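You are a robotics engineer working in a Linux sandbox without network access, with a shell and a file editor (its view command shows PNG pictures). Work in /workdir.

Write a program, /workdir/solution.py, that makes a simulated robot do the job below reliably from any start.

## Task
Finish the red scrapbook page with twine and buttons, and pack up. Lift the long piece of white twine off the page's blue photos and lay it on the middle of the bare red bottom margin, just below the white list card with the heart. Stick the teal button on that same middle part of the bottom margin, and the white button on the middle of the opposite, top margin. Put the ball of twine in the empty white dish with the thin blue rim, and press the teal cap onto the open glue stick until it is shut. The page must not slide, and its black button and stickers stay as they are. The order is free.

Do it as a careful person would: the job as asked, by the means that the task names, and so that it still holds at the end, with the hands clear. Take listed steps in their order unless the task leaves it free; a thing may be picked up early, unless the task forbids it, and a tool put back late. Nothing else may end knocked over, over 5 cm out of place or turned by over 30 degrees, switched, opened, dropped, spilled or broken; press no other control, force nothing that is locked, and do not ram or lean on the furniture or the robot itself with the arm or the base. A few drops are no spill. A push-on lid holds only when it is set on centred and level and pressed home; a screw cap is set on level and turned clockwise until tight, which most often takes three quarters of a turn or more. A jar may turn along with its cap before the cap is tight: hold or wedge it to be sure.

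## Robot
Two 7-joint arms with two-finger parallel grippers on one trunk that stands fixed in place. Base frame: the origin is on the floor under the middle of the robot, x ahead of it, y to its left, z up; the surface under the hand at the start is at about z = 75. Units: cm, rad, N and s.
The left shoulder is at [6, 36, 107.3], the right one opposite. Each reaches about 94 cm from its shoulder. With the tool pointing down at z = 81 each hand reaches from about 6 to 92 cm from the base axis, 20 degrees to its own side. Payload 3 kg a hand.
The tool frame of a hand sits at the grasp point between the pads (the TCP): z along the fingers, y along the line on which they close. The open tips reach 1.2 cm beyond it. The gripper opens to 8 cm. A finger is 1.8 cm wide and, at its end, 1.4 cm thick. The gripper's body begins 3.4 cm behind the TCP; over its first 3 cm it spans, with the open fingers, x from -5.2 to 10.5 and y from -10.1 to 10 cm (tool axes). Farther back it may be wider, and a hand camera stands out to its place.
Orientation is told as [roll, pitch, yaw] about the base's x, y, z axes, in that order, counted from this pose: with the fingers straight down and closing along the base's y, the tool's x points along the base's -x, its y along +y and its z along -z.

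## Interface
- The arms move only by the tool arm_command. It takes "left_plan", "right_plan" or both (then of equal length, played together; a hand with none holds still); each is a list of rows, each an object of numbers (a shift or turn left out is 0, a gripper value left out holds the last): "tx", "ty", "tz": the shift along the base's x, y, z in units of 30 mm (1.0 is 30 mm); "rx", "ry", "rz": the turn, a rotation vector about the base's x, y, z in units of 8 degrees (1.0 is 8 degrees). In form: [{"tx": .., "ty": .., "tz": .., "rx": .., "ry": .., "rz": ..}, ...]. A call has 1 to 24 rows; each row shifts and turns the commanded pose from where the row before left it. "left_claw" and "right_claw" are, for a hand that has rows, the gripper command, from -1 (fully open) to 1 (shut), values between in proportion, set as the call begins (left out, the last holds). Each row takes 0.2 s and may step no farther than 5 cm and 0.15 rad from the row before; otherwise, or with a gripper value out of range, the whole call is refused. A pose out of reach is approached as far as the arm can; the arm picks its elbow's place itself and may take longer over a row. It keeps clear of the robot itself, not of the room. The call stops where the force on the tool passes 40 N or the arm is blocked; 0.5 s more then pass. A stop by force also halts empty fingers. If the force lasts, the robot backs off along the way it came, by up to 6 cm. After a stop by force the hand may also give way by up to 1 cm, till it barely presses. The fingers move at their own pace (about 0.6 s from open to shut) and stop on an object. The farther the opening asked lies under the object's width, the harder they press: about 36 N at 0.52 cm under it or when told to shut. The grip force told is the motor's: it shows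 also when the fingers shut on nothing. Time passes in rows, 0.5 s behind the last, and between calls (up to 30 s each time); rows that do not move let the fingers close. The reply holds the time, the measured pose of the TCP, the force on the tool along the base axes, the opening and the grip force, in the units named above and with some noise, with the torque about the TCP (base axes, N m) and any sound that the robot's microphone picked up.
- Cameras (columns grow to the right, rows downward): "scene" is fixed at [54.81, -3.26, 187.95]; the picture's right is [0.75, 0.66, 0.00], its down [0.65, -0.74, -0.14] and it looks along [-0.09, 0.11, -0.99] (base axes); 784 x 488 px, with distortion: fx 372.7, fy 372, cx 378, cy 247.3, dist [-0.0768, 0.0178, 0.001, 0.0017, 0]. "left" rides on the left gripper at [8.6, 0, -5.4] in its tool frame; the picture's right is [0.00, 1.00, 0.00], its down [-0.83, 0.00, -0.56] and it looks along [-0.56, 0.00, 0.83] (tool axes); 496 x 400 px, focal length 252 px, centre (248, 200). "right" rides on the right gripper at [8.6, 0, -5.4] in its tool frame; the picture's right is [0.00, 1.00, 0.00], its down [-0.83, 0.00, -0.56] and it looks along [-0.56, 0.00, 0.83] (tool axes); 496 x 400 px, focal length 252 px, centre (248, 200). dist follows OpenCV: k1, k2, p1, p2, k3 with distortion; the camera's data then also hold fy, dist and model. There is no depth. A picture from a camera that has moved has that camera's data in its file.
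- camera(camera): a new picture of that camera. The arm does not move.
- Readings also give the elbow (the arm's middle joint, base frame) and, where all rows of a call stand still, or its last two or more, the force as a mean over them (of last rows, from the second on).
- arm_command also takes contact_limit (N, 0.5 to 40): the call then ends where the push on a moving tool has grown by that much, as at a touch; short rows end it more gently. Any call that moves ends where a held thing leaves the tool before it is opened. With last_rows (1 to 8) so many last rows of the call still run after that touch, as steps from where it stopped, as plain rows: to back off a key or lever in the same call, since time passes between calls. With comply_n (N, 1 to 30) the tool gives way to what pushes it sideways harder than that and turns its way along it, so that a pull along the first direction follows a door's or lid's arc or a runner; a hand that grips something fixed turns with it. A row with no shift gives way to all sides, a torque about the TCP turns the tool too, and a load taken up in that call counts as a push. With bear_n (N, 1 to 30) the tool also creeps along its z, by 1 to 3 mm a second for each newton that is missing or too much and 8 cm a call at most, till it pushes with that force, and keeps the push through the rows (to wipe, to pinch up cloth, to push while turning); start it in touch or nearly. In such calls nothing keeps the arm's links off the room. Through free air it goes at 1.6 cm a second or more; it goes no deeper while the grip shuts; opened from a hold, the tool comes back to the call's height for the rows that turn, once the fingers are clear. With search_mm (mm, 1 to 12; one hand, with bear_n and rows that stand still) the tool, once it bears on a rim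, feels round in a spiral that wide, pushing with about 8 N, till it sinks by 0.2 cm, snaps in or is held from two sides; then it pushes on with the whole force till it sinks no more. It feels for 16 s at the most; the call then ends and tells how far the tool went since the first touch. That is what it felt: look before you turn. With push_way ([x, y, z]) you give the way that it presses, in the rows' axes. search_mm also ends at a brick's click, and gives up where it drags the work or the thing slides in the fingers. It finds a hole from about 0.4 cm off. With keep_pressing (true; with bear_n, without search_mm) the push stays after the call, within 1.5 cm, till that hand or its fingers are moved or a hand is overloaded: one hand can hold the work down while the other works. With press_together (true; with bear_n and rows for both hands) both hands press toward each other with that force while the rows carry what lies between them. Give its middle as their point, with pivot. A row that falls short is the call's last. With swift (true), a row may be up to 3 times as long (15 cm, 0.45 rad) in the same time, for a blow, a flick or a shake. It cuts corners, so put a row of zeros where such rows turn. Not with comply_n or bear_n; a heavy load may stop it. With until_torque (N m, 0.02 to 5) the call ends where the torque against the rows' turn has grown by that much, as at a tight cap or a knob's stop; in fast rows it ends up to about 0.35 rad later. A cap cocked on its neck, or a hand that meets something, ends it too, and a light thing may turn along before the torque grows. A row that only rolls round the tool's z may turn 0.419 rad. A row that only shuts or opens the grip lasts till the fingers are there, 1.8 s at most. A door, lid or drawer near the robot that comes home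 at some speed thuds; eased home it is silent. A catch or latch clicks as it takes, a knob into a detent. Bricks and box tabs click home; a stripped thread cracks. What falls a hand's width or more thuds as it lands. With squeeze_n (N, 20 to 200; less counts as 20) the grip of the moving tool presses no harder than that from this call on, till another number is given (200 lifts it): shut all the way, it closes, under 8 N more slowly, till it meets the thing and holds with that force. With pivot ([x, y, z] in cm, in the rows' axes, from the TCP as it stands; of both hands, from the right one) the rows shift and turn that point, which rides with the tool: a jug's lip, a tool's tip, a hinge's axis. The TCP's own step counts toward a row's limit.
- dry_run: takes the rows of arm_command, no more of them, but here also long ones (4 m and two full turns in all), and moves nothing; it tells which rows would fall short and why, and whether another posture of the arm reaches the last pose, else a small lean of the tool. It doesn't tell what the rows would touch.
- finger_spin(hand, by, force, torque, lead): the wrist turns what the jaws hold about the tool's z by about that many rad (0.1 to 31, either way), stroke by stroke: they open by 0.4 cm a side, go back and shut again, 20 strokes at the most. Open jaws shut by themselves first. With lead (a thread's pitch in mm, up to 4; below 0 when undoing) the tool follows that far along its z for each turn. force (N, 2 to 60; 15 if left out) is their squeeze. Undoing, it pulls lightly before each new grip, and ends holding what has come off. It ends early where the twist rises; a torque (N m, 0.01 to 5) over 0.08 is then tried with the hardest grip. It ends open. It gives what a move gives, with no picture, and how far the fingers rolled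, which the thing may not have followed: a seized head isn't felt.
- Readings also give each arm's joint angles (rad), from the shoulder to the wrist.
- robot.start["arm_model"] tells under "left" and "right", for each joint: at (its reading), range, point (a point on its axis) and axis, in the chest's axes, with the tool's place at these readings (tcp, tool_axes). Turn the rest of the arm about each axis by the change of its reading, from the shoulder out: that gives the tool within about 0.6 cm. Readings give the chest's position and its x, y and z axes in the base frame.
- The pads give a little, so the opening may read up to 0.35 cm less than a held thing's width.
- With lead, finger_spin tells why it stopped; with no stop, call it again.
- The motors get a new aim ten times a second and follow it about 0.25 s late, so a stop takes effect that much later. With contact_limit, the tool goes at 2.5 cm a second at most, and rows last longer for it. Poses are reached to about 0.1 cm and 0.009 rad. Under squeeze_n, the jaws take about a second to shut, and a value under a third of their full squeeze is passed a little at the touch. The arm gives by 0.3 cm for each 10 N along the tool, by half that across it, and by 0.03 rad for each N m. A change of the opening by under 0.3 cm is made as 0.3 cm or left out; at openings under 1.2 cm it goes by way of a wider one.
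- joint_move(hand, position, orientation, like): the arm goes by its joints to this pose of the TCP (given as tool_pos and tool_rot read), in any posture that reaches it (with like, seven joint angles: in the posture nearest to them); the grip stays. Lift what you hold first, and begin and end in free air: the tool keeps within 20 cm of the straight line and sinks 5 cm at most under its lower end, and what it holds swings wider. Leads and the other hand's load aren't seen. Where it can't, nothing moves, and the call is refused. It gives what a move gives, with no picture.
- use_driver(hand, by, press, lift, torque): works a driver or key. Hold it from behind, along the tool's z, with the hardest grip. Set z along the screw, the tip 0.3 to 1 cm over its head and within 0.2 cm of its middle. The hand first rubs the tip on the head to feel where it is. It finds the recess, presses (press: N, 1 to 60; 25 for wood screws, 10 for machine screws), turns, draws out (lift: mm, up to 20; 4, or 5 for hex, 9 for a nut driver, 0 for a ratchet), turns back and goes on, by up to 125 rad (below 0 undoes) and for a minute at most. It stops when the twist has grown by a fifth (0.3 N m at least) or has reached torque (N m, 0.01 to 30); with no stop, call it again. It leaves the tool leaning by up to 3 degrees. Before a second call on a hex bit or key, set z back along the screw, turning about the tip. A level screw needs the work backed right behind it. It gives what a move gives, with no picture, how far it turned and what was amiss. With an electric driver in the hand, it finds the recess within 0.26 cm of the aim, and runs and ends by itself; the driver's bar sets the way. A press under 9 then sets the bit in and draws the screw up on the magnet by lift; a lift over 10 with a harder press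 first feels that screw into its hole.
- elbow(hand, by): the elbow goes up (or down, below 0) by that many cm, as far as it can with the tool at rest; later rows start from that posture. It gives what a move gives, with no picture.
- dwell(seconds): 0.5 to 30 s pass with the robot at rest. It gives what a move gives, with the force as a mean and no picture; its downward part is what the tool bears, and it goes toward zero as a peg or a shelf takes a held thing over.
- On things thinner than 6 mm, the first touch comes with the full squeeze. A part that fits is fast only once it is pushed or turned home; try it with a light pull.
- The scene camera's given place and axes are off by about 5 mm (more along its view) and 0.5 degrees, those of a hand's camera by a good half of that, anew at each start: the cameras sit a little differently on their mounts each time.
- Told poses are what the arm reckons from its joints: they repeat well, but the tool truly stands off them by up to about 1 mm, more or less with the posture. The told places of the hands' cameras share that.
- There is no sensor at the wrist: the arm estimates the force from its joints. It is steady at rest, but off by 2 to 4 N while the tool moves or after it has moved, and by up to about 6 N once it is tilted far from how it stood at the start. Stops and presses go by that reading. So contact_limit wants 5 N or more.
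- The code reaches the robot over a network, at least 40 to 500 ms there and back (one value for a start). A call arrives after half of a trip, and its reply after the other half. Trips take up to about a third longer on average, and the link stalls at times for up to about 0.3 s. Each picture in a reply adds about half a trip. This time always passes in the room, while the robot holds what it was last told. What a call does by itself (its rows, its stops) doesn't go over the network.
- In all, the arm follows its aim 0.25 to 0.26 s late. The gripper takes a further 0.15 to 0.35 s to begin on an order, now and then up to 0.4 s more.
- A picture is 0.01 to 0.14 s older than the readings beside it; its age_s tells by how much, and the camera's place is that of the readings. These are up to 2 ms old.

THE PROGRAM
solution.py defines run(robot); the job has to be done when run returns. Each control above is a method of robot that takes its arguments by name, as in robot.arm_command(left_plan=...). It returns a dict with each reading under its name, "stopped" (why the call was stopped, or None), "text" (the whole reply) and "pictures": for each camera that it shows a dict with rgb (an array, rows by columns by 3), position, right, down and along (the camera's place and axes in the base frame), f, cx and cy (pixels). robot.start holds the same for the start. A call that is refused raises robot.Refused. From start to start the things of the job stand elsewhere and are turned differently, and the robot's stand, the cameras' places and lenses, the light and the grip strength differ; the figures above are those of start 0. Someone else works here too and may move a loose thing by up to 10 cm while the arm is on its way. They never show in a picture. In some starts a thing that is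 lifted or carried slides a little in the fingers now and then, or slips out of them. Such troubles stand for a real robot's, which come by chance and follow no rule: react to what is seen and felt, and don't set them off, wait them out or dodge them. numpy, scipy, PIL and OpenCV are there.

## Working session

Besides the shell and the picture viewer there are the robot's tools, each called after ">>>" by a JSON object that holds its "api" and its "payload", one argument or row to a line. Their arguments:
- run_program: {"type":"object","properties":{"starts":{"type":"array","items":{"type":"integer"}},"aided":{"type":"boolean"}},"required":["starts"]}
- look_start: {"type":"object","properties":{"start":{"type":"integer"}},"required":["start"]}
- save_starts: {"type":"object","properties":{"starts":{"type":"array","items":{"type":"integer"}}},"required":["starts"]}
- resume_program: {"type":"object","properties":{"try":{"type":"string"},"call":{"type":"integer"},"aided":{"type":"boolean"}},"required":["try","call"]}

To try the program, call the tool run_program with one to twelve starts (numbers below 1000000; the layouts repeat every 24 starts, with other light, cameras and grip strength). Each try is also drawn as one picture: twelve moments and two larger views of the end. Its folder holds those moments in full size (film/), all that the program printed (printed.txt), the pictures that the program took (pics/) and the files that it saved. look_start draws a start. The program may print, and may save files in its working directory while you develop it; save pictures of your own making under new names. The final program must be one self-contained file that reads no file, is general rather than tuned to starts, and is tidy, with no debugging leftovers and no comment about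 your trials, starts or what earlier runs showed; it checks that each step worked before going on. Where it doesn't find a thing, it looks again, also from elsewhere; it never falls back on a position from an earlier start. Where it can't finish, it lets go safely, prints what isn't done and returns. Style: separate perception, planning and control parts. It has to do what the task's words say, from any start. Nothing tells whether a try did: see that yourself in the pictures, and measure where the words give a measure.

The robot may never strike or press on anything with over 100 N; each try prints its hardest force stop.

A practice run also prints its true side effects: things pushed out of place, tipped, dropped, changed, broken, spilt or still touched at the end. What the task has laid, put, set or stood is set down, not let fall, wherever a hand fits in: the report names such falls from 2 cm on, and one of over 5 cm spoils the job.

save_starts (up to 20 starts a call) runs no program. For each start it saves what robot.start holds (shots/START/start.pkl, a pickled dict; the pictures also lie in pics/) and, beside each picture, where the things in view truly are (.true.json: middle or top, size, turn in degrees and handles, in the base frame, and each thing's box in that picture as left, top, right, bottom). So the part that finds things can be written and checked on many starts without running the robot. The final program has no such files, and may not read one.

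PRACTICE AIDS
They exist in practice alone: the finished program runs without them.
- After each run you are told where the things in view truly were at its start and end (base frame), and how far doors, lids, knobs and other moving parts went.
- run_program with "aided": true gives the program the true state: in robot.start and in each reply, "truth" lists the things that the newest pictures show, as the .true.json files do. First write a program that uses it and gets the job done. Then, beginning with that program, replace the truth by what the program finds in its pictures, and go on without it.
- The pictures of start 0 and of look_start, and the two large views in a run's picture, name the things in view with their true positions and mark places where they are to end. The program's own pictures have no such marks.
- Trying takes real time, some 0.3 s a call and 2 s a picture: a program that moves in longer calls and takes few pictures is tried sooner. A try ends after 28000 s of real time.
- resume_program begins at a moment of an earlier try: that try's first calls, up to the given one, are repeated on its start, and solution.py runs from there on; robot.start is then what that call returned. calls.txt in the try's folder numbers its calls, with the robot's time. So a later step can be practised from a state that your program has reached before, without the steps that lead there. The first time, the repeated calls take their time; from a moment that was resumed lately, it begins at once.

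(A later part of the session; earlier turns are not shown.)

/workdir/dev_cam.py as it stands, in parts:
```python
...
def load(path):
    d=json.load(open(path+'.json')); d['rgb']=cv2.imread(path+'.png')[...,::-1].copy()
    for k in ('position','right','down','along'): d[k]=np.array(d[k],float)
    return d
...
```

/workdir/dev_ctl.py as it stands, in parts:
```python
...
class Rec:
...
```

>>> {"api": "run_program", "payload": {
  "starts": [26,27,28,29,30,31,32,33,34,35,36,37],
  "aided": true
}}

```text
start 26: the program ran to its end; ended at 108 s after 75 calls; force stops 0; side effects: none; picture: runs/014_start26/film.png
truly, at the start (base frame, cm): long piece of twine middle [67.8, -3.1, 75.5]; page bottom margin top [56.8, 5.4, 75.0], turned -95.0 degrees; self-adhesive button middle [44.4, -1.7, 75.3], turned 169.0 degrees; page top margin top [82.5, -0.4, 75.0], turned -95.0 degrees; self-adhesive button middle [30.7, 19.9, 75.3], turned -40.0 degrees; ball of twine middle [27.7, 33.1, 78.3], turned 144.0 degrees; bead dish middle [42.3, 24.2, 76.2], turned -158.0 degrees; glue stick middle [30.8, -16.6, 79.1], turned -4.0 degrees; brown tape roll middle [68.7, 28.6, 75.3], turned -90.0 degrees; film strip paper middle [59.3, 33.9, 75.0], its own corners [[56.6, 34.8, 75.0], [57.7, 31.6, 75.0], [62.0, 33.1, 75.0], [61.0, 36.3, 75.0]], 100% lying open; paper film frame middle [63.2, 35.6, 75.3], its own corners [[61.7, 36.1, 75.2], [62.1, 34.4, 75.2], [64.6, 35.1, 75.3], [64.2, 36.9, 75.3]], 100% lying open; paper camera middle [59.3, 36.2, 75.2], its own corners [[57.5, 38.4, 75.2], [56.4, 35.8, 75.2], [61.1, 33.9, 75.2], [62.2, 36.5, 75.3]], 100% lying open; paper pennant middle [59.6, 36.7, 75.2], its own corners [[58.3, 36.7, 75.2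], [58.3, 36.5, 75.2], [61.4, 35.5, 75.3], [60.4, 38.1, 75.2]], 100% lying open; paper clock face middle [59.5, 36.6, 75.1], its own corners [[58.1, 37.9, 75.1], [58.1, 35.1, 75.1], [61.0, 35.2, 75.2], [61.0, 38.1, 75.2]], 100% lying open; round paper tag middle [62.7, 37.9, 75.3], its own corners [[60.8, 39.8, 75.2], [60.7, 35.8, 75.3], [64.7, 36.0, 75.4], [64.7, 40.1, 75.3]], 100% lying open; spare zip pull middle [68.9, 38.5, 75.5], turned -116.0 degrees
truly, at the end (base frame, cm): long piece of twine middle [67.8, -3.1, 75.5]; page bottom margin top [56.8, 5.4, 75.0], turned -95.0 degrees; self-adhesive button middle [44.4, -1.7, 75.3], turned 169.0 degrees; page top margin top [82.5, -0.4, 75.0], turned -95.0 degrees; self-adhesive button middle [30.7, 19.9, 75.3], turned -40.0 degrees; ball of twine middle [27.7, 33.1, 78.3], turned 144.0 degrees; bead dish middle [42.3, 24.2, 76.2], turned -158.0 degrees; glue stick middle [30.8, -16.6, 79.1], turned -4.0 degrees; black paper offcut middle [56.6, 38.6, 75.0], its own corners [[52.5, 39.2, 75.0], [55.8, 35.1, 75.0], [60.4, 37.5, 75.0], [57.6, 42.7, 75.0]], 100% lying open; starry paper card middle [58.8, 42.6, 75.1], its own corners [[56.7, 46.1, 75.1], [56.3, 38.6, 75.1], [61.0, 39.1, 75.2], [61.2, 46.6, 75.2]], 100% lying open; white tape roll middle [59.5, 41.8, 75.7], turned -90.0 degrees; glue stick cap middle [42.0, -24.0, 76.7], turned -90.0 degrees; card strip middle [58.0, -56.5, 75.0], turned -93.0 degrees; seat ticket middle [59.2, 41.1, 75.2], its own corners [[58.0, 43.3, 75.2], [58.6, 38.6, 75.2], [60.2, 38.9, 75.2], [60.1, 43.6, 75.2]], 100% lying open; paper ticket middle [59.5, 41.9, 75.2], its own corners [[57.6, 42.7, 75.2], [59.6, 39.7, 75.2], [61.4, 41.0, 75.3], [59.4, 44.0, 75.2]], 100%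 lying open; paper camera middle [59.3, 36.2, 75.2], its own corners [[57.5, 38.4, 75.2], [56.4, 35.8, 75.2], [61.1, 33.9, 75.2], [62.2, 36.5, 75.3]], 100% lying open
truly, parts that move: press crank turns from 0 (shut) to 360 (open) degrees: 0 at the start, 0 to 0 on the way, 0 at the end
  off left [27.7 33.1 92. ] 0.44 0.00 err [ 3.05 -2.16  0.25] 0.049 None
  off left [27.7 33.1 86. ] 0.44 0.00 err [ 3.05 -2.16  6.24] 0.049 None
  off left [27.7 33.1 92. ] 0.44 0.00 err [ 3.05 -2.16  0.24] 0.049 None

start 27: the program ran to its end; ended at 125 s after 75 calls; force stops 0; side effects: none; picture: runs/014_start27/film.png
truly, at the start (base frame, cm): long piece of twine middle [67.8, -3.1, 75.5]; page bottom margin top [56.8, 5.4, 75.0], turned -95.0 degrees; self-adhesive button middle [45.2, 5.5, 75.3], turned 134.0 degrees; page top margin top [82.5, -0.4, 75.0], turned -95.0 degrees; self-adhesive button middle [40.0, 8.0, 75.3], turned -90.0 degrees; ball of twine middle [41.1, 29.1, 78.3], turned -41.0 degrees; bead dish middle [26.7, 16.8, 76.2], turned 85.0 degrees; glue stick middle [45.2, -14.7, 79.1], turned -53.0 degrees; glue stick cap middle [42.0, -24.0, 76.7], turned -90.0 degrees; brown tape roll middle [68.7, 28.6, 75.3], turned -90.0 degrees; film strip paper middle [59.3, 33.9, 75.0], its own corners [[56.6, 34.8, 75.0], [57.7, 31.6, 75.0], [62.0, 33.1, 75.0], [61.0, 36.3, 75.0]], 100% lying open; paper film frame middle [63.2, 35.6, 75.3], its own corners [[61.7, 36.1, 75.2], [62.1, 34.4, 75.2], [64.6, 35.1, 75.3], [64.2, 36.9, 75.3]], 100% lying open; paper camera middle [59.3, 36.2, 75.2], its own corners [[57.5, 38.4, 75.2], [56.4, 35.8, 75.2], [61.1, 33.9, 75.2], [62.2, 36.5, 75.3]], 100% lying open; paper pennant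 middle [59.6, 36.7, 75.2], its own corners [[58.3, 36.7, 75.2], [58.3, 36.5, 75.2], [61.4, 35.5, 75.3], [60.4, 38.1, 75.2]], 100% lying open; paper clock face middle [59.5, 36.6, 75.1], its own corners [[58.1, 37.9, 75.1], [58.1, 35.1, 75.1], [61.0, 35.2, 75.2], [61.0, 38.1, 75.2]], 100% lying open; round paper tag middle [62.7, 37.9, 75.3], its own corners [[60.8, 39.8, 75.2], [60.7, 35.8, 75.3], [64.7, 36.0, 75.4], [64.7, 40.1, 75.3]], 100% lying open
truly, at the end (base frame, cm): long piece of twine middle [67.8, -3.1, 75.5]; page bottom margin top [56.8, 5.4, 75.0], turned -95.0 degrees; self-adhesive button middle [45.2, 5.5, 75.3], turned 134.0 degrees; page top margin top [82.5, -0.4, 75.0], turned -95.0 degrees; self-adhesive button middle [40.0, 8.0, 75.3], turned -90.0 degrees; ball of twine middle [41.1, 29.1, 78.3], turned -41.0 degrees; bead dish middle [26.7, 16.8, 76.2], turned 85.0 degrees; glue stick middle [45.2, -14.7, 79.1], turned -53.0 degrees; paper label middle [56.9, 40.8, 75.2], its own corners [[56.9, 42.2, 75.2], [56.4, 39.5, 75.2], [56.9, 39.3, 75.2], [57.4, 42.1, 75.2]], 100% lying open; black paper offcut middle [56.6, 38.6, 75.0], its own corners [[52.5, 39.2, 75.0], [55.8, 35.1, 75.0], [60.4, 37.5, 75.0], [57.6, 42.7, 75.0]], 100% lying open; glue stick cap middle [42.0, -24.0, 76.7], turned -90.0 degrees; starry paper card middle [58.8, 42.6, 75.1], its own corners [[56.7, 46.1, 75.1], [56.3, 38.6, 75.1], [61.0, 39.1, 75.2], [61.2, 46.6, 75.2]], 100% lying open; white tape roll middle [59.5, 41.8, 75.7], turned -90.0 degrees; card strip middle [58.0, -56.5, 75.0], turned -93.0 degrees; seat ticket middle [59.2, 41.1, 75.2], its own corners [[58.0, 43.3, 75.2], [58.6, 38.6, 75.2], [60.2, 38.9, 75.2], [60.1, 43.6, 75.2]], 100% lying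 open; paper ticket middle [59.5, 41.9, 75.2], its own corners [[57.6, 42.7, 75.2], [59.6, 39.7, 75.2], [61.4, 41.0, 75.3], [59.4, 44.0, 75.2]], 100% lying open

start 28: the program ran to its end; ended at 91 s after 75 calls; force stops 0; side effects: twine ball was dragged, not carried; picture: runs/014_start28/film.png
truly, at the start (base frame, cm): long piece of twine middle [67.8, -3.1, 75.5]; page bottom margin top [56.8, 5.4, 75.0], turned -95.0 degrees; self-adhesive button middle [47.5, -4.8, 75.3], turned -95.0 degrees; page top margin top [82.5, -0.4, 75.0], turned -95.0 degrees; self-adhesive button middle [36.3, 11.3, 75.3], turned 114.0 degrees; ball of twine middle [35.3, 23.5, 78.3], turned -88.0 degrees; bead dish middle [43.6, 51.4, 76.2], turned 109.0 degrees; glue stick middle [33.6, -18.9, 79.1], turned -55.0 degrees; glue stick cap middle [42.0, -24.0, 76.7], turned -90.0 degrees; ticket booth sticker middle [68.3, -8.1, 75.6], turned -90.0 degrees; self-adhesive button middle [67.0, -28.5, 75.3], turned -90.0 degrees; scrapbook page middle [69.6, 3.0, 75.2], turned -95.0 degrees; self-adhesive button middle [62.1, 7.5, 75.4], turned -70.0 degrees; heart sticker middle [65.3, 5.0, 75.2], turned -90.0 degrees; self-adhesive button middle [67.5, -33.5, 75.3], turned -65.0 degrees; film strip paper middle [59.3, 33.9, 75.0], its own corners [[56.6, 34.8, 75.0], [57.7, 31.6, 75.0], [62.0, 33.1, 75.0], [61.0, 36.3, 75.0]], 100% lying open
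truly, at the end (base frame, cm): long piece of twine middle [67.8, -3.1, 75.5]; page bottom margin top [56.8, 5.4, 75.0], turned -95.0 degrees; self-adhesive button middle [47.5, -4.8, 75.3], turned -95.0 degrees; page top margin top [82.5, -0.4, 75.0], turned -95.0 degrees; self-adhesive button middle [36.3, 11.3, 75.3], turned 114.0 degrees; ball of twine middle [33.9, 33.0, 78.3], turned -92.0 degrees; bead dish middle [43.6, 51.4, 76.2], turned 109.0 degrees; glue stick middle [33.6, -18.9, 79.1], turned -55.0 degrees; paper label middle [56.9, 40.8, 75.2], its own corners [[56.9, 42.2, 75.2], [56.4, 39.5, 75.2], [56.9, 39.3, 75.2], [57.4, 42.1, 75.2]], 100% lying open; black paper offcut middle [56.6, 38.6, 75.0], its own corners [[52.5, 39.2, 75.0], [55.8, 35.1, 75.0], [60.4, 37.5, 75.0], [57.6, 42.7, 75.0]], 100% lying open; starry paper card middle [58.8, 42.6, 75.1], its own corners [[56.7, 46.1, 75.1], [56.3, 38.6, 75.1], [61.0, 39.1, 75.2], [61.2, 46.6, 75.2]], 100% lying open; white tape roll middle [59.5, 41.8, 75.7], turned -90.0 degrees; glue stick cap middle [42.0, -24.0, 76.7], turned -90.0 degrees; card strip middle [58.0, -56.5, 75.0], turned -93.0 degrees; seat ticket middle [59.2, 41.1, 75.2], its own corners [[58.0, 43.3, 75.2], [58.6, 38.6, 75.2], [60.2, 38.9, 75.2], [60.1, 43.6, 75.2]], 100% lying open; paper ticket middle [59.5, 41.9, 75.2], its own corners [[57.6, 42.7, 75.2], [59.6, 39.7, 75.2], [61.4, 41.0, 75.3], [59.4, 44.0, 75.2]], 100% lying open
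truly, parts that move: punch lever turns from -14 (shut) to 0 (open) degrees: -14 at the start, -14 to -14 on the way, -14 at the end

start 29: the program ran to its end; ended at 102 s after 75 calls; force stops 0; side effects: none; picture: runs/014_start29/film.png
truly, at the start (base frame, cm): long piece of twine middle [67.8, -3.1, 75.5]; page bottom margin top [56.8, 5.4, 75.0], turned -95.0 degrees; self-adhesive button middle [47.5, -20.2, 75.3], turned 172.0 degrees; page top margin top [82.5, -0.4, 75.0], turned -95.0 degrees; self-adhesive button middle [33.9, 16.7, 75.3], turned -69.0 degrees; ball of twine middle [26.8, 5.1, 78.3], turned -146.0 degrees; bead dish middle [38.7, 46.1, 76.2], turned -39.0 degrees; glue stick middle [33.7, -16.8, 79.1], turned 33.0 degrees; glue stick cap middle [42.0, -24.0, 76.7], turned -90.0 degrees; self-adhesive button middle [67.0, -28.5, 75.3], turned -90.0 degrees; ticket booth sticker middle [68.3, -8.1, 75.6], turned -90.0 degrees; self-adhesive button middle [67.5, -33.5, 75.3], turned -65.0 degrees; scrapbook page middle [69.6, 3.0, 75.2], turned -95.0 degrees; brown tape roll middle [68.7, 28.6, 75.3], turned -90.0 degrees; card middle [76.0, -33.0, 75.0], turned -86.0 degrees; short piece of twine middle [64.1, 8.7, 75.3]
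truly, at the end (base frame, cm): long piece of twine middle [67.8, -3.1, 75.5]; page bottom margin top [56.8, 5.4, 75.0], turned -95.0 degrees; self-adhesive button middle [47.5, -20.2, 75.3], turned 172.0 degrees; page top margin top [82.5, -0.4, 75.0], turned -95.0 degrees; self-adhesive button middle [33.9, 16.7, 75.3], turned -69.0 degrees; ball of twine middle [26.8, 5.1, 78.3], turned -146.0 degrees; bead dish middle [38.7, 46.1, 76.2], turned -39.0 degrees; glue stick middle [33.7, -16.8, 79.1], turned 33.0 degrees; paper word strip middle [56.0, 41.4, 75.1], its own corners [[55.8, 42.8, 75.1], [55.7, 40.0, 75.1], [56.2, 39.9, 75.1], [56.3, 42.8, 75.1]], 100% lying open; paper label middle [56.9, 40.8, 75.2], its own corners [[56.9, 42.2, 75.2], [56.4, 39.5, 75.2], [56.9, 39.3, 75.2], [57.4, 42.1, 75.2]], 100% lying open; black paper offcut middle [56.6, 38.6, 75.0], its own corners [[52.5, 39.2, 75.0], [55.8, 35.1, 75.0], [60.4, 37.5, 75.0], [57.6, 42.7, 75.0]], 100% lying open; starry paper card middle [58.8, 42.6, 75.1], its own corners [[56.7, 46.1, 75.1], [56.3, 38.6, 75.1], [61.0, 39.1, 75.2], [61.2, 46.6, 75.2]], 100% lying open; white tape roll middle [59.5, 41.8, 75.7], turned -90.0 degrees; glue stick cap middle [42.0, -24.0, 76.7], turned -90.0 degrees; card strip middle [58.0, -56.5, 75.0], turned -93.0 degrees; seat ticket middle [59.2, 41.1, 75.2], its own corners [[58.0, 43.3, 75.2], [58.6, 38.6, 75.2], [60.2, 38.9, 75.2], [60.1, 43.6, 75.2]], 100% lying open
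truly, parts that move: punch lever turns from -14 (shut) to 0 (open) degrees: -14 at the start, -14 to -14 on the way, -14 at the end; press crank turns from 0 (shut) to 360 (open) degrees: 0 at the start, 0 to 0 on the way, 0 at the end

start 30: the program ran to its end; ended at 123 s after 75 calls; force stops 0; side effects: none; picture: runs/014_start30/film.png
truly, at the start (base frame, cm): long piece of twine middle [67.8, -3.0, 75.5]; page bottom margin top [56.8, 5.5, 75.0], turned -95.0 degrees; self-adhesive button middle [46.4, 3.8, 75.3], turned -143.0 degrees; page top margin top [82.5, -0.4, 75.0], turned -95.0 degrees; self-adhesive button middle [41.3, 10.5, 75.3], turned -101.0 degrees; ball of twine middle [46.2, 38.4, 78.3], turned 71.0 degrees; bead dish middle [33.5, 53.7, 76.2], turned -157.0 degrees; glue stick middle [35.6, -16.3, 79.1], turned 0.0 degrees; black paper offcut middle [56.6, 38.6, 75.0], its own corners [[52.5, 39.3, 75.0], [55.8, 35.1, 75.0], [60.4, 37.5, 75.0], [57.6, 42.7, 75.0]], 100% lying open; film strip paper middle [59.3, 34.0, 75.0], its own corners [[56.6, 34.8, 75.0], [57.7, 31.6, 75.0], [62.0, 33.1, 75.0], [61.0, 36.4, 75.0]], 100% lying open; paper camera middle [59.3, 36.2, 75.2], its own corners [[57.5, 38.4, 75.2], [56.4, 35.8, 75.2], [61.1, 34.0, 75.2], [62.2, 36.5, 75.3]], 100% lying open; small paper flag middle [57.4, 39.3, 75.2], its own corners [[57.0, 39.1, 75.2], [57.0, 38.9, 75.2], [57.8, 38.6, 75.2], [57.7, 40.7, 75.2]], 100% lying open; paper clock face middle [59.5, 36.6, 75.1], its own corners [[58.1, 38.0, 75.1], [58.1, 35.1, 75.1], [61.0, 35.2, 75.2], [61.0, 38.1, 75.2]], 100% lying open; paper label middle [56.9, 40.8, 75.2], its own corners [[56.9, 42.2, 75.2], [56.4, 39.5, 75.2],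 [56.9, 39.3, 75.2], [57.4, 42.1, 75.2]], 100% lying open; paper pennant middle [59.6, 36.7, 75.2], its own corners [[58.3, 36.7, 75.2], [58.3, 36.5, 75.2], [61.3, 35.5, 75.3], [60.4, 38.1, 75.2]], 100% lying open; ticket booth sticker middle [68.3, -8.1, 75.6], turned -90.0 degrees
truly, at the end (base frame, cm): long piece of twine middle [67.8, -3.0, 75.5]; page bottom margin top [56.8, 5.5, 75.0], turned -95.0 degrees; self-adhesive button middle [46.4, 3.8, 75.3], turned -143.0 degrees; page top margin top [82.5, -0.4, 75.0], turned -95.0 degrees; self-adhesive button middle [41.3, 10.5, 75.3], turned -101.0 degrees; ball of twine middle [46.2, 38.4, 78.3], turned 71.0 degrees; glue stick middle [35.6, -16.3, 79.1], turned 0.0 degrees; black paper offcut middle [56.6, 38.6, 75.0], its own corners [[52.5, 39.3, 75.0], [55.8, 35.1, 75.0], [60.4, 37.5, 75.0], [57.6, 42.7, 75.0]], 100% lying open; glue stick cap middle [42.0, -24.0, 76.7], turned -90.0 degrees; starry paper card middle [58.8, 42.6, 75.1], its own corners [[56.7, 46.1, 75.1], [56.2, 38.6, 75.1], [61.0, 39.1, 75.2], [61.2, 46.6, 75.2]], 100% lying open; white tape roll middle [59.4, 41.8, 75.7], turned -90.0 degrees; card strip middle [58.0, -56.5, 75.0], turned -93.0 degrees; seat ticket middle [59.2, 41.1, 75.2], its own corners [[58.0, 43.3, 75.2], [58.5, 38.6, 75.2], [60.2, 38.9, 75.2], [60.1, 43.6, 75.2]], 100% lying open; paper ticket middle [59.5, 41.9, 75.2], its own corners [[57.6, 42.7, 75.2], [59.5, 39.7, 75.2], [61.4, 41.0, 75.3], [59.4, 44.0, 75.2]], 100% lying open; paper camera middle [59.3, 36.2, 75.2], its own corners [[57.5, 38.4, 75.2], [56.4, 35.8, 75.2], [61.1, 34.0, 75.2], [62.2, 36.5, 75.3]], 100% lying open; sheet of clear wrapping film middle [61.7, 40.6, 75.1], its own corners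 [[56.8, 48.3, 75.0], [54.8, 34.4, 75.0], [66.6, 32.5, 75.2], [68.4, 47.0, 75.3]], 100% lying open

start 31: the program ran to its end; ended at 112 s after 75 calls; force stops 0; side effects: none; picture: runs/014_start31/film.png
truly, at the start (base frame, cm): long piece of twine middle [67.8, -3.1, 75.5]; page bottom margin top [56.8, 5.4, 75.0], turned -95.0 degrees; self-adhesive button middle [43.4, -2.7, 75.3], turned -130.0 degrees; page top margin top [82.5, -0.4, 75.0], turned -95.0 degrees; self-adhesive button middle [26.4, -0.5, 75.3], turned -175.0 degrees; ball of twine middle [31.1, 9.4, 78.3], turned -116.0 degrees; bead dish middle [33.5, 41.1, 76.2], turned 156.0 degrees; glue stick middle [45.4, -14.9, 79.1], turned -49.0 degrees; self-adhesive button middle [67.0, -28.5, 75.3], turned -90.0 degrees; self-adhesive button middle [67.5, -33.5, 75.3], turned -65.0 degrees; card middle [76.0, -33.0, 75.0], turned -86.0 degrees; film strip paper middle [59.3, 33.9, 75.0], its own corners [[56.6, 34.8, 75.0], [57.7, 31.6, 75.0], [62.0, 33.1, 75.0], [61.0, 36.3, 75.0]], 100% lying open; paper camera middle [59.3, 36.2, 75.2], its own corners [[57.5, 38.4, 75.2], [56.4, 35.8, 75.2], [61.1, 33.9, 75.2], [62.2, 36.5, 75.3]], 100% lying open; paper clock face middle [59.5, 36.6, 75.1], its own corners [[58.1, 37.9, 75.1], [58.1, 35.1, 75.1], [61.0, 35.2, 75.2], [61.0, 38.1, 75.2]], 100% lying open; paper pennant middle [59.6, 36.7, 75.2], its own corners [[58.3, 36.7, 75.2], [58.3, 36.5, 75.2], [61.4, 35.5, 75.3], [60.4, 38.1, 75.2]], 100% lying open; black paper offcut middle [56.6, 38.6, 75.0], its own corners [[52.5, 39.2, 75.0], [55.8, 35.1, 75.0], [60.4, 37.5, 75.0], [57.6, 42.7, 75.0]], 100% lying open
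truly, at the end (base frame, cm): long piece of twine middle [67.8, -3.1, 75.5]; page bottom margin top [56.8, 5.4, 75.0], turned -95.0 degrees; self-adhesive button middle [43.4, -2.7, 75.3], turned -130.0 degrees; page top margin top [82.5, -0.4, 75.0], turned -95.0 degrees; self-adhesive button middle [26.4, -0.5, 75.3], turned -175.0 degrees; ball of twine middle [31.1, 9.4, 78.3], turned -116.0 degrees; bead dish middle [33.5, 41.1, 76.2], turned 156.0 degrees; glue stick middle [45.4, -14.9, 79.1], turned -49.0 degrees; paper label middle [56.9, 40.8, 75.2], its own corners [[56.9, 42.2, 75.2], [56.4, 39.5, 75.2], [56.9, 39.3, 75.2], [57.4, 42.1, 75.2]], 100% lying open; black paper offcut middle [56.6, 38.6, 75.0], its own corners [[52.5, 39.2, 75.0], [55.8, 35.1, 75.0], [60.4, 37.5, 75.0], [57.6, 42.7, 75.0]], 100% lying open; starry paper card middle [58.8, 42.6, 75.1], its own corners [[56.7, 46.1, 75.1], [56.3, 38.6, 75.1], [61.0, 39.1, 75.2], [61.2, 46.6, 75.2]], 100% lying open; white tape roll middle [59.5, 41.8, 75.7], turned -90.0 degrees; glue stick cap middle [42.0, -24.0, 76.7], turned -90.0 degrees; card strip middle [58.0, -56.5, 75.0], turned -93.0 degrees; seat ticket middle [59.2, 41.1, 75.2], its own corners [[58.0, 43.3, 75.2], [58.6, 38.6, 75.2], [60.2, 38.9, 75.2], [60.1, 43.6, 75.2]], 100% lying open; paper ticket middle [59.5, 41.9, 75.2], its own corners [[57.6, 42.7, 75.2], [59.6, 39.7, 75.2], [61.4, 41.0, 75.3], [59.4, 44.0, 75.2]], 100% lying open

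start 32: the program ran to its end; ended at 98 s after 75 calls; force stops 0; side effects: none; picture: runs/014_start32/film.png
truly, at the start (base frame, cm): long piece of twine middle [72.8, -3.1, 75.5]; page bottom margin top [61.8, 5.4, 75.0], turned -95.0 degrees; self-adhesive button middle [50.1, -3.8, 75.3], turned -58.0 degrees; page top margin top [87.5, -0.4, 75.0], turned -95.0 degrees; self-adhesive button middle [44.5, 3.6, 75.3], turned 65.0 degrees; ball of twine middle [35.5, 17.2, 78.3], turned -139.0 degrees; bead dish middle [40.0, 48.7, 76.2], turned 134.0 degrees; glue stick middle [42.0, -18.3, 79.1], turned -30.0 degrees; glue stick cap middle [47.0, -24.0, 76.7], turned -90.0 degrees; self-adhesive button middle [72.0, -28.5, 75.3], turned -90.0 degrees; film strip paper middle [64.3, 33.9, 75.0], its own corners [[61.6, 34.8, 75.0], [62.7, 31.6, 75.0], [67.0, 33.1, 75.0], [66.0, 36.3, 75.0]], 100% lying open; self-adhesive button middle [67.1, 7.5, 75.4], turned -70.0 degrees; paper camera middle [64.3, 36.2, 75.2], its own corners [[62.5, 38.4, 75.2], [61.4, 35.8, 75.2], [66.1, 33.9, 75.2], [67.2, 36.5, 75.3]], 100% lying open; short piece of twine middle [69.1, 8.7, 75.3]; paper pennant middle [64.6, 36.7, 75.2], its own corners [[63.3, 36.7, 75.2], [63.3, 36.5, 75.2], [66.4, 35.5, 75.3], [65.4, 38.1, 75.2]], 100% lying open; black paper offcut middle [61.6, 38.6, 75.0], its own corners [[57.5, 39.2, 75.0], [60.8, 35.1, 75.0], [65.4, 37.5, 75.0], [62.6, 42.7, 75.0]], 100% lying open
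truly, at the end (base frame, cm): long piece of twine middle [72.8, -3.1, 75.5]; page bottom margin top [61.8, 5.4, 75.0], turned -95.0 degrees; self-adhesive button middle [50.1, -3.8, 75.3], turned -58.0 degrees; page top margin top [87.5, -0.4, 75.0], turned -95.0 degrees; self-adhesive button middle [44.5, 3.6, 75.3], turned 65.0 degrees; ball of twine middle [35.5, 17.2, 78.3], turned -139.0 degrees; bead dish middle [40.0, 48.7, 76.2], turned 134.0 degrees; glue stick middle [42.0, -18.3, 79.1], turned -30.0 degrees; glue stick cap middle [47.0, -24.0, 76.7], turned -90.0 degrees; black paper offcut middle [61.6, 38.6, 75.0], its own corners [[57.5, 39.2, 75.0], [60.8, 35.1, 75.0], [65.4, 37.5, 75.0], [62.6, 42.7, 75.0]], 100% lying open; starry paper card middle [63.8, 42.6, 75.1], its own corners [[61.7, 46.1, 75.1], [61.3, 38.6, 75.1], [66.0, 39.1, 75.2], [66.2, 46.6, 75.2]], 100% lying open; white tape roll middle [64.5, 41.8, 75.7], turned -90.0 degrees; card strip middle [63.0, -56.5, 75.0], turned -93.0 degrees; seat ticket middle [64.2, 41.1, 75.2], its own corners [[63.0, 43.3, 75.2], [63.6, 38.6, 75.2], [65.2, 38.9, 75.2], [65.1, 43.6, 75.2]], 100% lying open; paper ticket middle [64.5, 41.9, 75.2], its own corners [[62.6, 42.7, 75.2], [64.6, 39.7, 75.2], [66.4, 41.0, 75.3], [64.4, 44.0, 75.2]], 100% lying open; paper camera middle [64.3, 36.2, 75.2], its own corners [[62.5, 38.4, 75.2], [61.4, 35.8, 75.2], [66.1, 33.9, 75.2], [67.2, 36.5, 75.3]], 100% lying open

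start 33: the program ran to its end; ended at 107 s after 75 calls; force stops 0; side effects: none; picture: runs/014_start33/film.png
truly, at the start (base frame, cm): long piece of twine middle [67.8, -3.1, 75.5]; page bottom margin top [56.8, 5.4, 75.0], turned -95.0 degrees; self-adhesive button middle [41.9, -7.4, 75.3], turned 131.0 degrees; page top margin top [82.5, -0.4, 75.0], turned -95.0 degrees; self-adhesive button middle [27.0, 9.1, 75.3], turned 67.0 degrees; ball of twine middle [40.9, 37.0, 78.3], turned -108.0 degrees; bead dish middle [28.5, 29.3, 76.2], turned 81.0 degrees; glue stick middle [28.6, -22.3, 79.1], turned -41.0 degrees; short piece of twine middle [64.1, 8.7, 75.3]; self-adhesive button middle [62.1, 7.5, 75.4], turned -70.0 degrees; brown tape roll middle [68.7, 28.6, 75.3], turned -90.0 degrees; film strip paper middle [59.3, 33.9, 75.0], its own corners [[56.6, 34.8, 75.0], [57.7, 31.6, 75.0], [62.0, 33.1, 75.0], [61.0, 36.3, 75.0]], 100% lying open; heart sticker middle [65.3, 5.0, 75.2], turned -90.0 degrees; paper film frame middle [63.2, 35.6, 75.3], its own corners [[61.7, 36.1, 75.2], [62.1, 34.4, 75.2], [64.6, 35.1, 75.3], [64.2, 36.9, 75.3]], 100% lying open; paper camera middle [59.3, 36.2, 75.2], its own corners [[57.5, 38.4, 75.2], [56.4, 35.8, 75.2], [61.1, 33.9, 75.2], [62.2, 36.5, 75.3]], 100% lying open; paper pennant middle [59.6, 36.7, 75.2], its own corners [[58.3, 36.7, 75.2], [58.3, 36.5, 75.2], [61.4, 35.5, 75.3], [60.4, 38.1, 75.2]], 100% lying open
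truly, at the end (base frame, cm): long piece of twine middle [67.8, -3.1, 75.5]; page bottom margin top [56.8, 5.4, 75.0], turned -95.0 degrees; self-adhesive button middle [41.9, -7.4, 75.3], turned 131.0 degrees; page top margin top [82.5, -0.4, 75.0], turned -95.0 degrees; self-adhesive button middle [27.0, 9.1, 75.3], turned 67.0 degrees; ball of twine middle [40.9, 37.0, 78.3], turned -108.0 degrees; bead dish middle [28.5, 29.3, 76.2], turned 81.0 degrees; glue stick middle [28.6, -22.3, 79.1], turned -41.0 degrees; paper word strip middle [56.0, 41.4, 75.1], its own corners [[55.8, 42.8, 75.1], [55.7, 40.0, 75.1], [56.2, 39.9, 75.1], [56.3, 42.8, 75.1]], 100% lying open; paper label middle [56.9, 40.8, 75.2], its own corners [[56.9, 42.2, 75.2], [56.4, 39.5, 75.2], [56.9, 39.3, 75.2], [57.4, 42.1, 75.2]], 100% lying open; black paper offcut middle [56.6, 38.6, 75.0], its own corners [[52.5, 39.2, 75.0], [55.8, 35.1, 75.0], [60.4, 37.5, 75.0], [57.6, 42.7, 75.0]], 100% lying open; starry paper card middle [58.8, 42.6, 75.1], its own corners [[56.7, 46.1, 75.1], [56.3, 38.6, 75.1], [61.0, 39.1, 75.2], [61.2, 46.6, 75.2]], 100% lying open; glue stick cap middle [42.0, -24.0, 76.7], turned -90.0 degrees; white tape roll middle [59.5, 41.8, 75.7], turned -90.0 degrees; card strip middle [58.0, -56.5, 75.0], turned -93.0 degrees; seat ticket middle [59.2, 41.1, 75.2], its own corners [[58.0, 43.3, 75.2], [58.6, 38.6, 75.2], [60.2, 38.9, 75.2], [60.1, 43.6, 75.2]], 100% lying open
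truly, parts that move: punch lever turns from -14 (shut) to 0 (open) degrees: -14 at the start, -14 to -14 on the way, -14 at the end
  off left [28.5 29.3 92. ] -1.21 0.00 err [ 2.25  1.45 -0.22] 0.195 None
  off left [28.5 29.3 86. ] -1.21 0.00 err [2.21 1.36 5.69] 0.188 None
  off left [28.5 29.3 92. ] -1.21 0.00 err [ 2.21  1.37 -0.31] 0.188 None

start 34: the program ran to its end; ended at 121 s after 75 calls; force stops 0; side effects: none; picture: runs/014_start34/film.png
truly, at the start (base frame, cm): long piece of twine middle [67.8, -3.0, 75.5]; page bottom margin top [56.8, 5.5, 75.0], turned -95.0 degrees; self-adhesive button middle [42.4, 5.8, 75.3], turned 21.0 degrees; page top margin top [82.5, -0.4, 75.0], turned -95.0 degrees; self-adhesive button middle [33.0, 7.6, 75.3], turned 45.0 degrees; ball of twine middle [27.2, 26.1, 78.3], turned 179.0 degrees; bead dish middle [43.5, 44.2, 76.2], turned -163.0 degrees; glue stick middle [38.4, -19.8, 79.1], turned 75.0 degrees; brown tape roll middle [68.7, 28.6, 75.3], turned -90.0 degrees; film strip paper middle [59.3, 34.0, 75.0], its own corners [[56.6, 34.8, 75.0], [57.7, 31.6, 75.0], [62.0, 33.1, 75.0], [61.0, 36.4, 75.0]], 100% lying open; paper film frame middle [63.2, 35.6, 75.3], its own corners [[61.7, 36.2, 75.2], [62.1, 34.4, 75.2], [64.6, 35.1, 75.3], [64.2, 36.9, 75.3]], 100% lying open; paper camera middle [59.3, 36.2, 75.2], its own corners [[57.5, 38.4, 75.2], [56.4, 35.8, 75.2], [61.1, 34.0, 75.2], [62.2, 36.5, 75.3]], 100% lying open; paper pennant middle [59.6, 36.7, 75.2], its own corners [[58.3, 36.7, 75.2], [58.3, 36.5, 75.2], [61.3, 35.5, 75.3], [60.4, 38.1, 75.2]], 100% lying open; paper clock face middle [59.5, 36.6, 75.1], its own corners [[58.1, 38.0, 75.1], [58.1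, 35.1, 75.1], [61.0, 35.2, 75.2], [61.0, 38.1, 75.2]], 100% lying open; short piece of twine middle [64.1, 8.7, 75.3]; self-adhesive button middle [62.1, 7.5, 75.4], turned -70.0 degrees
truly, at the end (base frame, cm): long piece of twine middle [67.8, -3.0, 75.5]; page bottom margin top [56.8, 5.5, 75.0], turned -95.0 degrees; self-adhesive button middle [42.4, 5.8, 75.3], turned 21.0 degrees; page top margin top [82.5, -0.4, 75.0], turned -95.0 degrees; self-adhesive button middle [33.0, 7.6, 75.3], turned 45.0 degrees; ball of twine middle [27.2, 26.1, 78.3], turned 179.0 degrees; bead dish middle [43.5, 44.2, 76.2], turned -163.0 degrees; glue stick middle [38.4, -19.8, 79.1], turned 75.0 degrees; black paper offcut middle [56.6, 38.6, 75.0], its own corners [[52.5, 39.3, 75.0], [55.8, 35.1, 75.0], [60.4, 37.5, 75.0], [57.6, 42.7, 75.0]], 100% lying open; glue stick cap middle [42.0, -24.0, 76.7], turned -90.0 degrees; starry paper card middle [58.8, 42.6, 75.1], its own corners [[56.7, 46.1, 75.1], [56.2, 38.6, 75.1], [61.0, 39.1, 75.2], [61.2, 46.6, 75.2]], 100% lying open; white tape roll middle [59.4, 41.8, 75.7], turned -90.0 degrees; card strip middle [58.0, -56.5, 75.0], turned -93.0 degrees; seat ticket middle [59.2, 41.1, 75.2], its own corners [[58.0, 43.3, 75.2], [58.5, 38.6, 75.2], [60.2, 38.9, 75.2], [60.1, 43.6, 75.2]], 100% lying open; paper ticket middle [59.5, 41.9, 75.2], its own corners [[57.6, 42.7, 75.2], [59.5, 39.7, 75.2], [61.4, 41.0, 75.3], [59.4, 44.0, 75.2]], 100% lying open; paper camera middle [59.3, 36.2, 75.2], its own corners [[57.5, 38.4, 75.2], [56.4, 35.8, 75.2], [61.1, 34.0, 75.2], [62.2, 36.5, 75.3]], 100% lying open
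truly, parts that move: punch lever turns from -14 (shut) to 0 (open) degrees: -14 at the start, -14 to -14 on the way, -14 at the end
  off left [27.2 26.1 92. ] -0.94 0.00 err [ 1.52 -0.7   0.04] 0.055 None
  off left [27.2 26.1 86. ] -0.94 0.00 err [ 1.5  -0.7   5.74] 0.048 None
  off left [27.2 26.1 92. ] -0.94 0.00 err [ 1.49 -0.6  -0.26] 0.040 None

start 35: the program ran to its end; ended at 113 s after 75 calls; force stops 0; side effects: twine ball was dragged, not carried; picture: runs/014_start35/film.png
truly, at the start (base frame, cm): long piece of twine middle [67.8, -13.0, 75.5]; page bottom margin top [56.8, -4.5, 75.0], turned -95.0 degrees; self-adhesive button middle [38.7, -18.2, 75.3], turned 179.0 degrees; page top margin top [82.5, -10.4, 75.0], turned -95.0 degrees; self-adhesive button middle [33.8, 1.2, 75.3], turned 126.0 degrees; ball of twine middle [42.6, 6.4, 78.3], turned 63.0 degrees; bead dish middle [32.6, 34.8, 76.2], turned -15.0 degrees; glue stick middle [34.4, -28.7, 79.1], turned -63.0 degrees; glue stick cap middle [42.0, -34.0, 76.7], turned -90.0 degrees; self-adhesive button middle [62.1, -2.5, 75.4], turned -70.0 degrees; short piece of twine middle [64.1, -1.3, 75.3]; film strip paper middle [59.3, 24.0, 75.0], its own corners [[56.6, 24.8, 75.0], [57.7, 21.6, 75.0], [62.0, 23.1, 75.0], [61.0, 26.4, 75.0]], 100% lying open; heart sticker middle [65.3, -5.0, 75.2], turned -90.0 degrees; paper camera middle [59.3, 26.2, 75.2], its own corners [[57.5, 28.4, 75.2], [56.4, 25.8, 75.2], [61.1, 24.0, 75.2], [62.2, 26.5, 75.3]], 100% lying open; paper pennant middle [59.6, 26.7, 75.2], its own corners [[58.3, 26.7, 75.2], [58.3, 26.5, 75.2], [61.3, 25.5, 75.3], [60.4, 28.1, 75.2]], 100% lying open; brown tape roll middle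 [68.7, 18.6, 75.3], turned -90.0 degrees
truly, at the end (base frame, cm): long piece of twine middle [67.8, -13.0, 75.5]; page bottom margin top [56.8, -4.5, 75.0], turned -95.0 degrees; self-adhesive button middle [38.7, -18.2, 75.3], turned 179.0 degrees; page top margin top [82.5, -10.4, 75.0], turned -95.0 degrees; self-adhesive button middle [33.8, 1.2, 75.3], turned 126.0 degrees; ball of twine middle [36.9, 10.7, 78.3], turned 64.0 degrees; bead dish middle [32.6, 34.8, 76.2], turned -15.0 degrees; glue stick middle [34.4, -28.7, 79.1], turned -63.0 degrees; glue stick cap middle [42.0, -34.0, 76.7], turned -90.0 degrees; blank photo paper middle [58.0, 61.5, 75.0], turned -84.0 degrees; paper word strip middle [56.0, 31.4, 75.1], its own corners [[55.8, 32.8, 75.1], [55.7, 30.0, 75.1], [56.2, 29.9, 75.1], [56.3, 32.8, 75.1]], 100% lying open; paper label middle [56.9, 30.8, 75.2], its own corners [[56.9, 32.2, 75.2], [56.4, 29.5, 75.2], [56.9, 29.3, 75.2], [57.4, 32.1, 75.2]], 100% lying open; starry paper card middle [58.8, 32.6, 75.1], its own corners [[56.7, 36.1, 75.1], [56.2, 28.6, 75.1], [61.0, 29.1, 75.2], [61.2, 36.6, 75.2]], 100% lying open; white tape roll middle [59.4, 31.8, 75.7], turned -90.0 degrees; paper ticket middle [59.5, 31.9, 75.2], its own corners [[57.6, 32.7, 75.2], [59.5, 29.7, 75.2], [61.4, 31.0, 75.3], [59.4, 34.0, 75.2]], 100% lying open; black paper offcut middle [56.6, 28.6, 75.0], its own corners [[52.5, 29.3, 75.0], [55.8, 25.1, 75.0], [60.4, 27.5, 75.0], [57.6, 32.7, 75.0]], 100% lying open

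start 36: the program ran to its end; ended at 103 s after 75 calls; force stops 0; side effects: twine ball was dragged, not carried; picture: runs/014_start36/film.png
truly, at the start (base frame, cm): long piece of twine middle [67.8, 2.0, 75.5]; page bottom margin top [56.8, 10.5, 75.0], turned -95.0 degrees; self-adhesive button middle [45.9, 8.5, 75.3], turned -11.0 degrees; page top margin top [82.5, 4.6, 75.0], turned -95.0 degrees; self-adhesive button middle [28.4, 13.2, 75.3], turned -144.0 degrees; ball of twine middle [36.6, 11.9, 78.3], turned -155.0 degrees; bead dish middle [37.6, 47.1, 76.2], turned -9.0 degrees; glue stick middle [35.7, -14.9, 79.1], turned -102.0 degrees; film strip paper middle [59.3, 39.0, 75.0], its own corners [[56.6, 39.8, 75.0], [57.7, 36.6, 75.0], [62.0, 38.1, 75.0], [61.0, 41.4, 75.0]], 100% lying open; paper camera middle [59.3, 41.2, 75.2], its own corners [[57.5, 43.4, 75.2], [56.4, 40.8, 75.2], [61.1, 39.0, 75.2], [62.2, 41.5, 75.3]], 100% lying open; self-adhesive button middle [67.0, -23.5, 75.3], turned -90.0 degrees; black paper offcut middle [56.6, 43.6, 75.0], its own corners [[52.5, 44.3, 75.0], [55.8, 40.1, 75.0], [60.4, 42.5, 75.0], [57.6, 47.7, 75.0]], 100% lying open; paper clock face middle [59.5, 41.6, 75.1], its own corners [[58.1, 43.0, 75.1], [58.1, 40.1, 75.1], [61.0, 40.2, 75.2], [61.0, 43.1, 75.2]], 100% lying open; paper label middle [56.9, 45.8, 75.2], its own corners [[56.9, 47.2, 75.2], [56.4, 44.5, 75.2], [56.9, 44.3, 75.2], [57.4, 47.1, 75.2]], 100% lying open; paper word strip middle [56.0, 46.4, 75.1], its own corners [[55.8, 47.8, 75.1], [55.7, 45.0, 75.1], [56.2, 44.9, 75.1], [56.3, 47.8, 75.1]], 100% lying open; paper film frame middle [63.2, 40.6, 75.3], its own corners [[61.7, 41.2, 75.2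], [62.1, 39.4, 75.2], [64.6, 40.1, 75.3], [64.2, 41.9, 75.3]], 100% lying open
truly, at the end (base frame, cm): long piece of twine middle [67.8, 2.0, 75.5]; page bottom margin top [56.8, 10.5, 75.0], turned -95.0 degrees; self-adhesive button middle [45.9, 8.5, 75.3], turned -11.0 degrees; page top margin top [82.5, 4.6, 75.0], turned -95.0 degrees; self-adhesive button middle [28.4, 13.2, 75.3], turned -144.0 degrees; ball of twine middle [30.3, 8.5, 78.3], turned -154.0 degrees; bead dish middle [37.6, 47.1, 76.2], turned -9.0 degrees; glue stick middle [35.7, -14.9, 79.1], turned -102.0 degrees; paper word strip middle [56.0, 46.4, 75.1], its own corners [[55.8, 47.8, 75.1], [55.7, 45.0, 75.1], [56.2, 44.9, 75.1], [56.3, 47.8, 75.1]], 100% lying open; paper label middle [56.9, 45.8, 75.2], its own corners [[56.9, 47.2, 75.2], [56.4, 44.5, 75.2], [56.9, 44.3, 75.2], [57.4, 47.1, 75.2]], 100% lying open; black paper offcut middle [56.6, 43.6, 75.0], its own corners [[52.5, 44.3, 75.0], [55.8, 40.1, 75.0], [60.4, 42.5, 75.0], [57.6, 47.7, 75.0]], 100% lying open; card strip middle [58.0, -51.5, 75.0], turned -93.0 degrees; white tape roll middle [59.4, 46.8, 75.7], turned -90.0 degrees; starry paper card middle [58.8, 47.6, 75.1], its own corners [[56.7, 51.1, 75.1], [56.2, 43.6, 75.1], [61.0, 44.1, 75.2], [61.2, 51.6, 75.2]], 100% lying open; seat ticket middle [59.2, 46.1, 75.2], its own corners [[58.0, 48.3, 75.2], [58.5, 43.6, 75.2], [60.2, 43.9, 75.2], [60.1, 48.6, 75.2]], 100% lying open; paper ticket middle [59.5, 46.9, 75.2], its own corners [[57.6, 47.7, 75.2], [59.5, 44.7, 75.2], [61.4, 46.0, 75.3], [59.4, 49.0, 75.2]], 100% lying open
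truly, parts that move: punch lever turns from -14 (shut) to 0 (open) degrees: -14 at the start, -14 to -14 on the way, -14 at the end; punch ram slides from -1 (shut) to 14 (open) mm: 12.2 at the start, 12.2 to 12.2 on the way, 12.2 at the end; press crank turns from 0 (shut) to 360 (open) degrees: 0 at the start, 0 to 0 on the way, 0 at the end

start 37: the program ran to its end; ended at 90 s after 75 calls; force stops 0; side effects: none; picture: runs/014_start37/film.png
truly, at the start (base frame, cm): long piece of twine middle [72.8, -8.1, 75.5]; page bottom margin top [61.8, 0.4, 75.0], turned -95.0 degrees; self-adhesive button middle [46.4, -18.7, 75.3], turned 102.0 degrees; page top margin top [87.5, -5.4, 75.0], turned -95.0 degrees; self-adhesive button middle [44.5, 7.9, 75.3], turned 36.0 degrees; ball of twine middle [38.3, -5.4, 78.3], turned -149.0 degrees; bead dish middle [39.6, 41.3, 76.2], turned 151.0 degrees; glue stick middle [35.5, -24.1, 79.1], turned -147.0 degrees; glue stick cap middle [47.0, -29.0, 76.7], turned -90.0 degrees; film strip paper middle [64.3, 28.9, 75.0], its own corners [[61.6, 29.8, 75.0], [62.7, 26.6, 75.0], [67.0, 28.1, 75.0], [66.0, 31.3, 75.0]], 100% lying open; paper camera middle [64.3, 31.2, 75.2], its own corners [[62.5, 33.4, 75.2], [61.4, 30.8, 75.2], [66.1, 28.9, 75.2], [67.2, 31.5, 75.3]], 100% lying open; paper pennant middle [64.6, 31.7, 75.2], its own corners [[63.3, 31.7, 75.2], [63.3, 31.5, 75.2], [66.4, 30.5, 75.3], [65.4, 33.1, 75.2]], 100% lying open; self-adhesive button middle [67.1, 2.5, 75.4], turned -70.0 degrees; black paper offcut middle [61.6, 33.6, 75.0], its own corners [[57.5, 34.2, 75.0], [60.8, 30.1, 75.0], [65.4, 32.5, 75.0], [62.6, 37.7, 75.0]], 100% lying open; paper film frame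 middle [68.2, 30.6, 75.3], its own corners [[66.7, 31.1, 75.2], [67.1, 29.4, 75.2], [69.6, 30.1, 75.3], [69.2, 31.9, 75.3]], 100% lying open; short piece of twine middle [69.1, 3.7, 75.3]
truly, at the end (base frame, cm): long piece of twine middle [72.8, -8.1, 75.5]; page bottom margin top [61.8, 0.4, 75.0], turned -95.0 degrees; self-adhesive button middle [46.4, -18.7, 75.3], turned 102.0 degrees; page top margin top [87.5, -5.4, 75.0], turned -95.0 degrees; self-adhesive button middle [44.5, 7.9, 75.3], turned 36.0 degrees; ball of twine middle [38.3, -5.4, 78.3], turned -149.0 degrees; bead dish middle [39.6, 41.3, 76.2], turned 151.0 degrees; glue stick middle [35.5, -24.1, 79.1], turned -147.0 degrees; glue stick cap middle [47.0, -29.0, 76.7], turned -90.0 degrees; black paper offcut middle [61.6, 33.6, 75.0], its own corners [[57.5, 34.2, 75.0], [60.8, 30.1, 75.0], [65.4, 32.5, 75.0], [62.6, 37.7, 75.0]], 100% lying open; starry paper card middle [63.8, 37.6, 75.1], its own corners [[61.7, 41.1, 75.1], [61.3, 33.6, 75.1], [66.0, 34.1, 75.2], [66.2, 41.6, 75.2]], 100% lying open; white tape roll middle [64.5, 36.8, 75.7], turned -90.0 degrees; paper ticket middle [64.5, 36.9, 75.2], its own corners [[62.6, 37.7, 75.2], [64.5, 34.7, 75.2], [66.4, 36.0, 75.3], [64.4, 39.0, 75.2]], 100% lying open; seat ticket middle [64.2, 36.1, 75.2], its own corners [[63.0, 38.3, 75.2], [63.6, 33.6, 75.2], [65.2, 33.9, 75.2], [65.1, 38.6, 75.2]], 100% lying open; card strip middle [63.0, -61.5, 75.0], turned -93.0 degrees
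```

```bash
cd /workdir
sed -n 28,36p runs/014_start26/calls.txt | cut -c1-420; python3 - <<'EOF'
import json
for s in (28,35,36):
    L=json.load(open(f'/workdir/runs/014_start{s}/log.json'))
    print(s,[(e['tag'],e['key'].get('ball')) for e in L if e['side']=='left'][8:13])
EOF
```

```text
28 44.5 s arm_command
29 44.7 s camera
30 46.0 s arm_command
31 46.2 s camera
32 47.5 s arm_command
33 48.9 s arm_command
34 49.1 s camera
35 50.4 s arm_command
36 50.6 s camera
28 [('page', [35.3, 23.5, 78.3]), ('twine', [35.3, 23.5, 78.3]), ('hover_ball', [35.3, 23.5, 78.3]), ('near_ball', [34.4, 29.5, 78.3]), ('hover_dish', [33.9, 33.0, 78.3])]
35 [('page', [42.6, 6.4, 78.3]), ('twine', [42.6, 6.4, 78.3]), ('hover_ball', [42.6, 6.4, 78.3]), ('near_ball', [36.9, 10.7, 78.3]), ('hover_dish', [36.9, 10.7, 78.3])]
36 [('page', [36.6, 11.9, 78.3]), ('twine', [36.6, 11.9, 78.3]), ('hover_ball', [36.6, 11.9, 78.3]), ('near_ball', [30.3, 8.5, 78.3]), ('hover_dish', [30.3, 8.5, 78.3])]
```

```bash
cd /workdir && cat runs/014_start26/pics/003_left.json && cat > dev_data.py <<'EOF'
import json,glob,cv2,numpy as np,os
def pics(folder):
    L=json.load(open(folder+'/log.json'))
    files=sorted(f for f in glob.glob(folder+'/pics/*.png') if not os.path.basename(f).startswith('000_'))
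    assert len(files)==len(L),(len(files),len(L))
    for e,f in zip(L,files):
        d=json.load(open(f[:-4]+'.json')); d['rgb']=cv2.imread(f)[...,::-1].copy(); e['pic']=d; e['file']=f
    return L
RUNS=sorted(glob.glob('/workdir/runs/01[34]_start*'))
EOF
python3 - <<'EOF'
import sys; sys.path.insert(0,'/workdir')
from dev_data import *
rows=[]
for r in RUNS[2:6]:
    L=pics(r); row=[]
    for side in ('left','right'):
        S=np.array([e['pic']['rgb'] for e in L if e['side']==side and e['tag'] in('survey',)])
        m=S.max(0)
        row+= [m[255:345,105:175],m[255:345,320:390]]
    rows.append(np.hstack(row))
M=np.vstack(rows[:3]); M=(255*(M/255.)**0.6).astype(np.uint8)
cv2.imwrite('/workdir/view/a.png',cv2.resize(M[...,::-1],None,fx=4,fy=4,interpolation=cv2.INTER_CUBIC))
EOF
```

```text
{"position": [53.95, 45.0, 105.0], "right": [0.0016, 1.0, 0.0012], "down": [1.0, -0.0016, -0.0022], "along": [-0.0022, 0.0012, -1.0], "f": 252.4, "cx": 248.0, "cy": 200.0, "age_s": 0.048}
```

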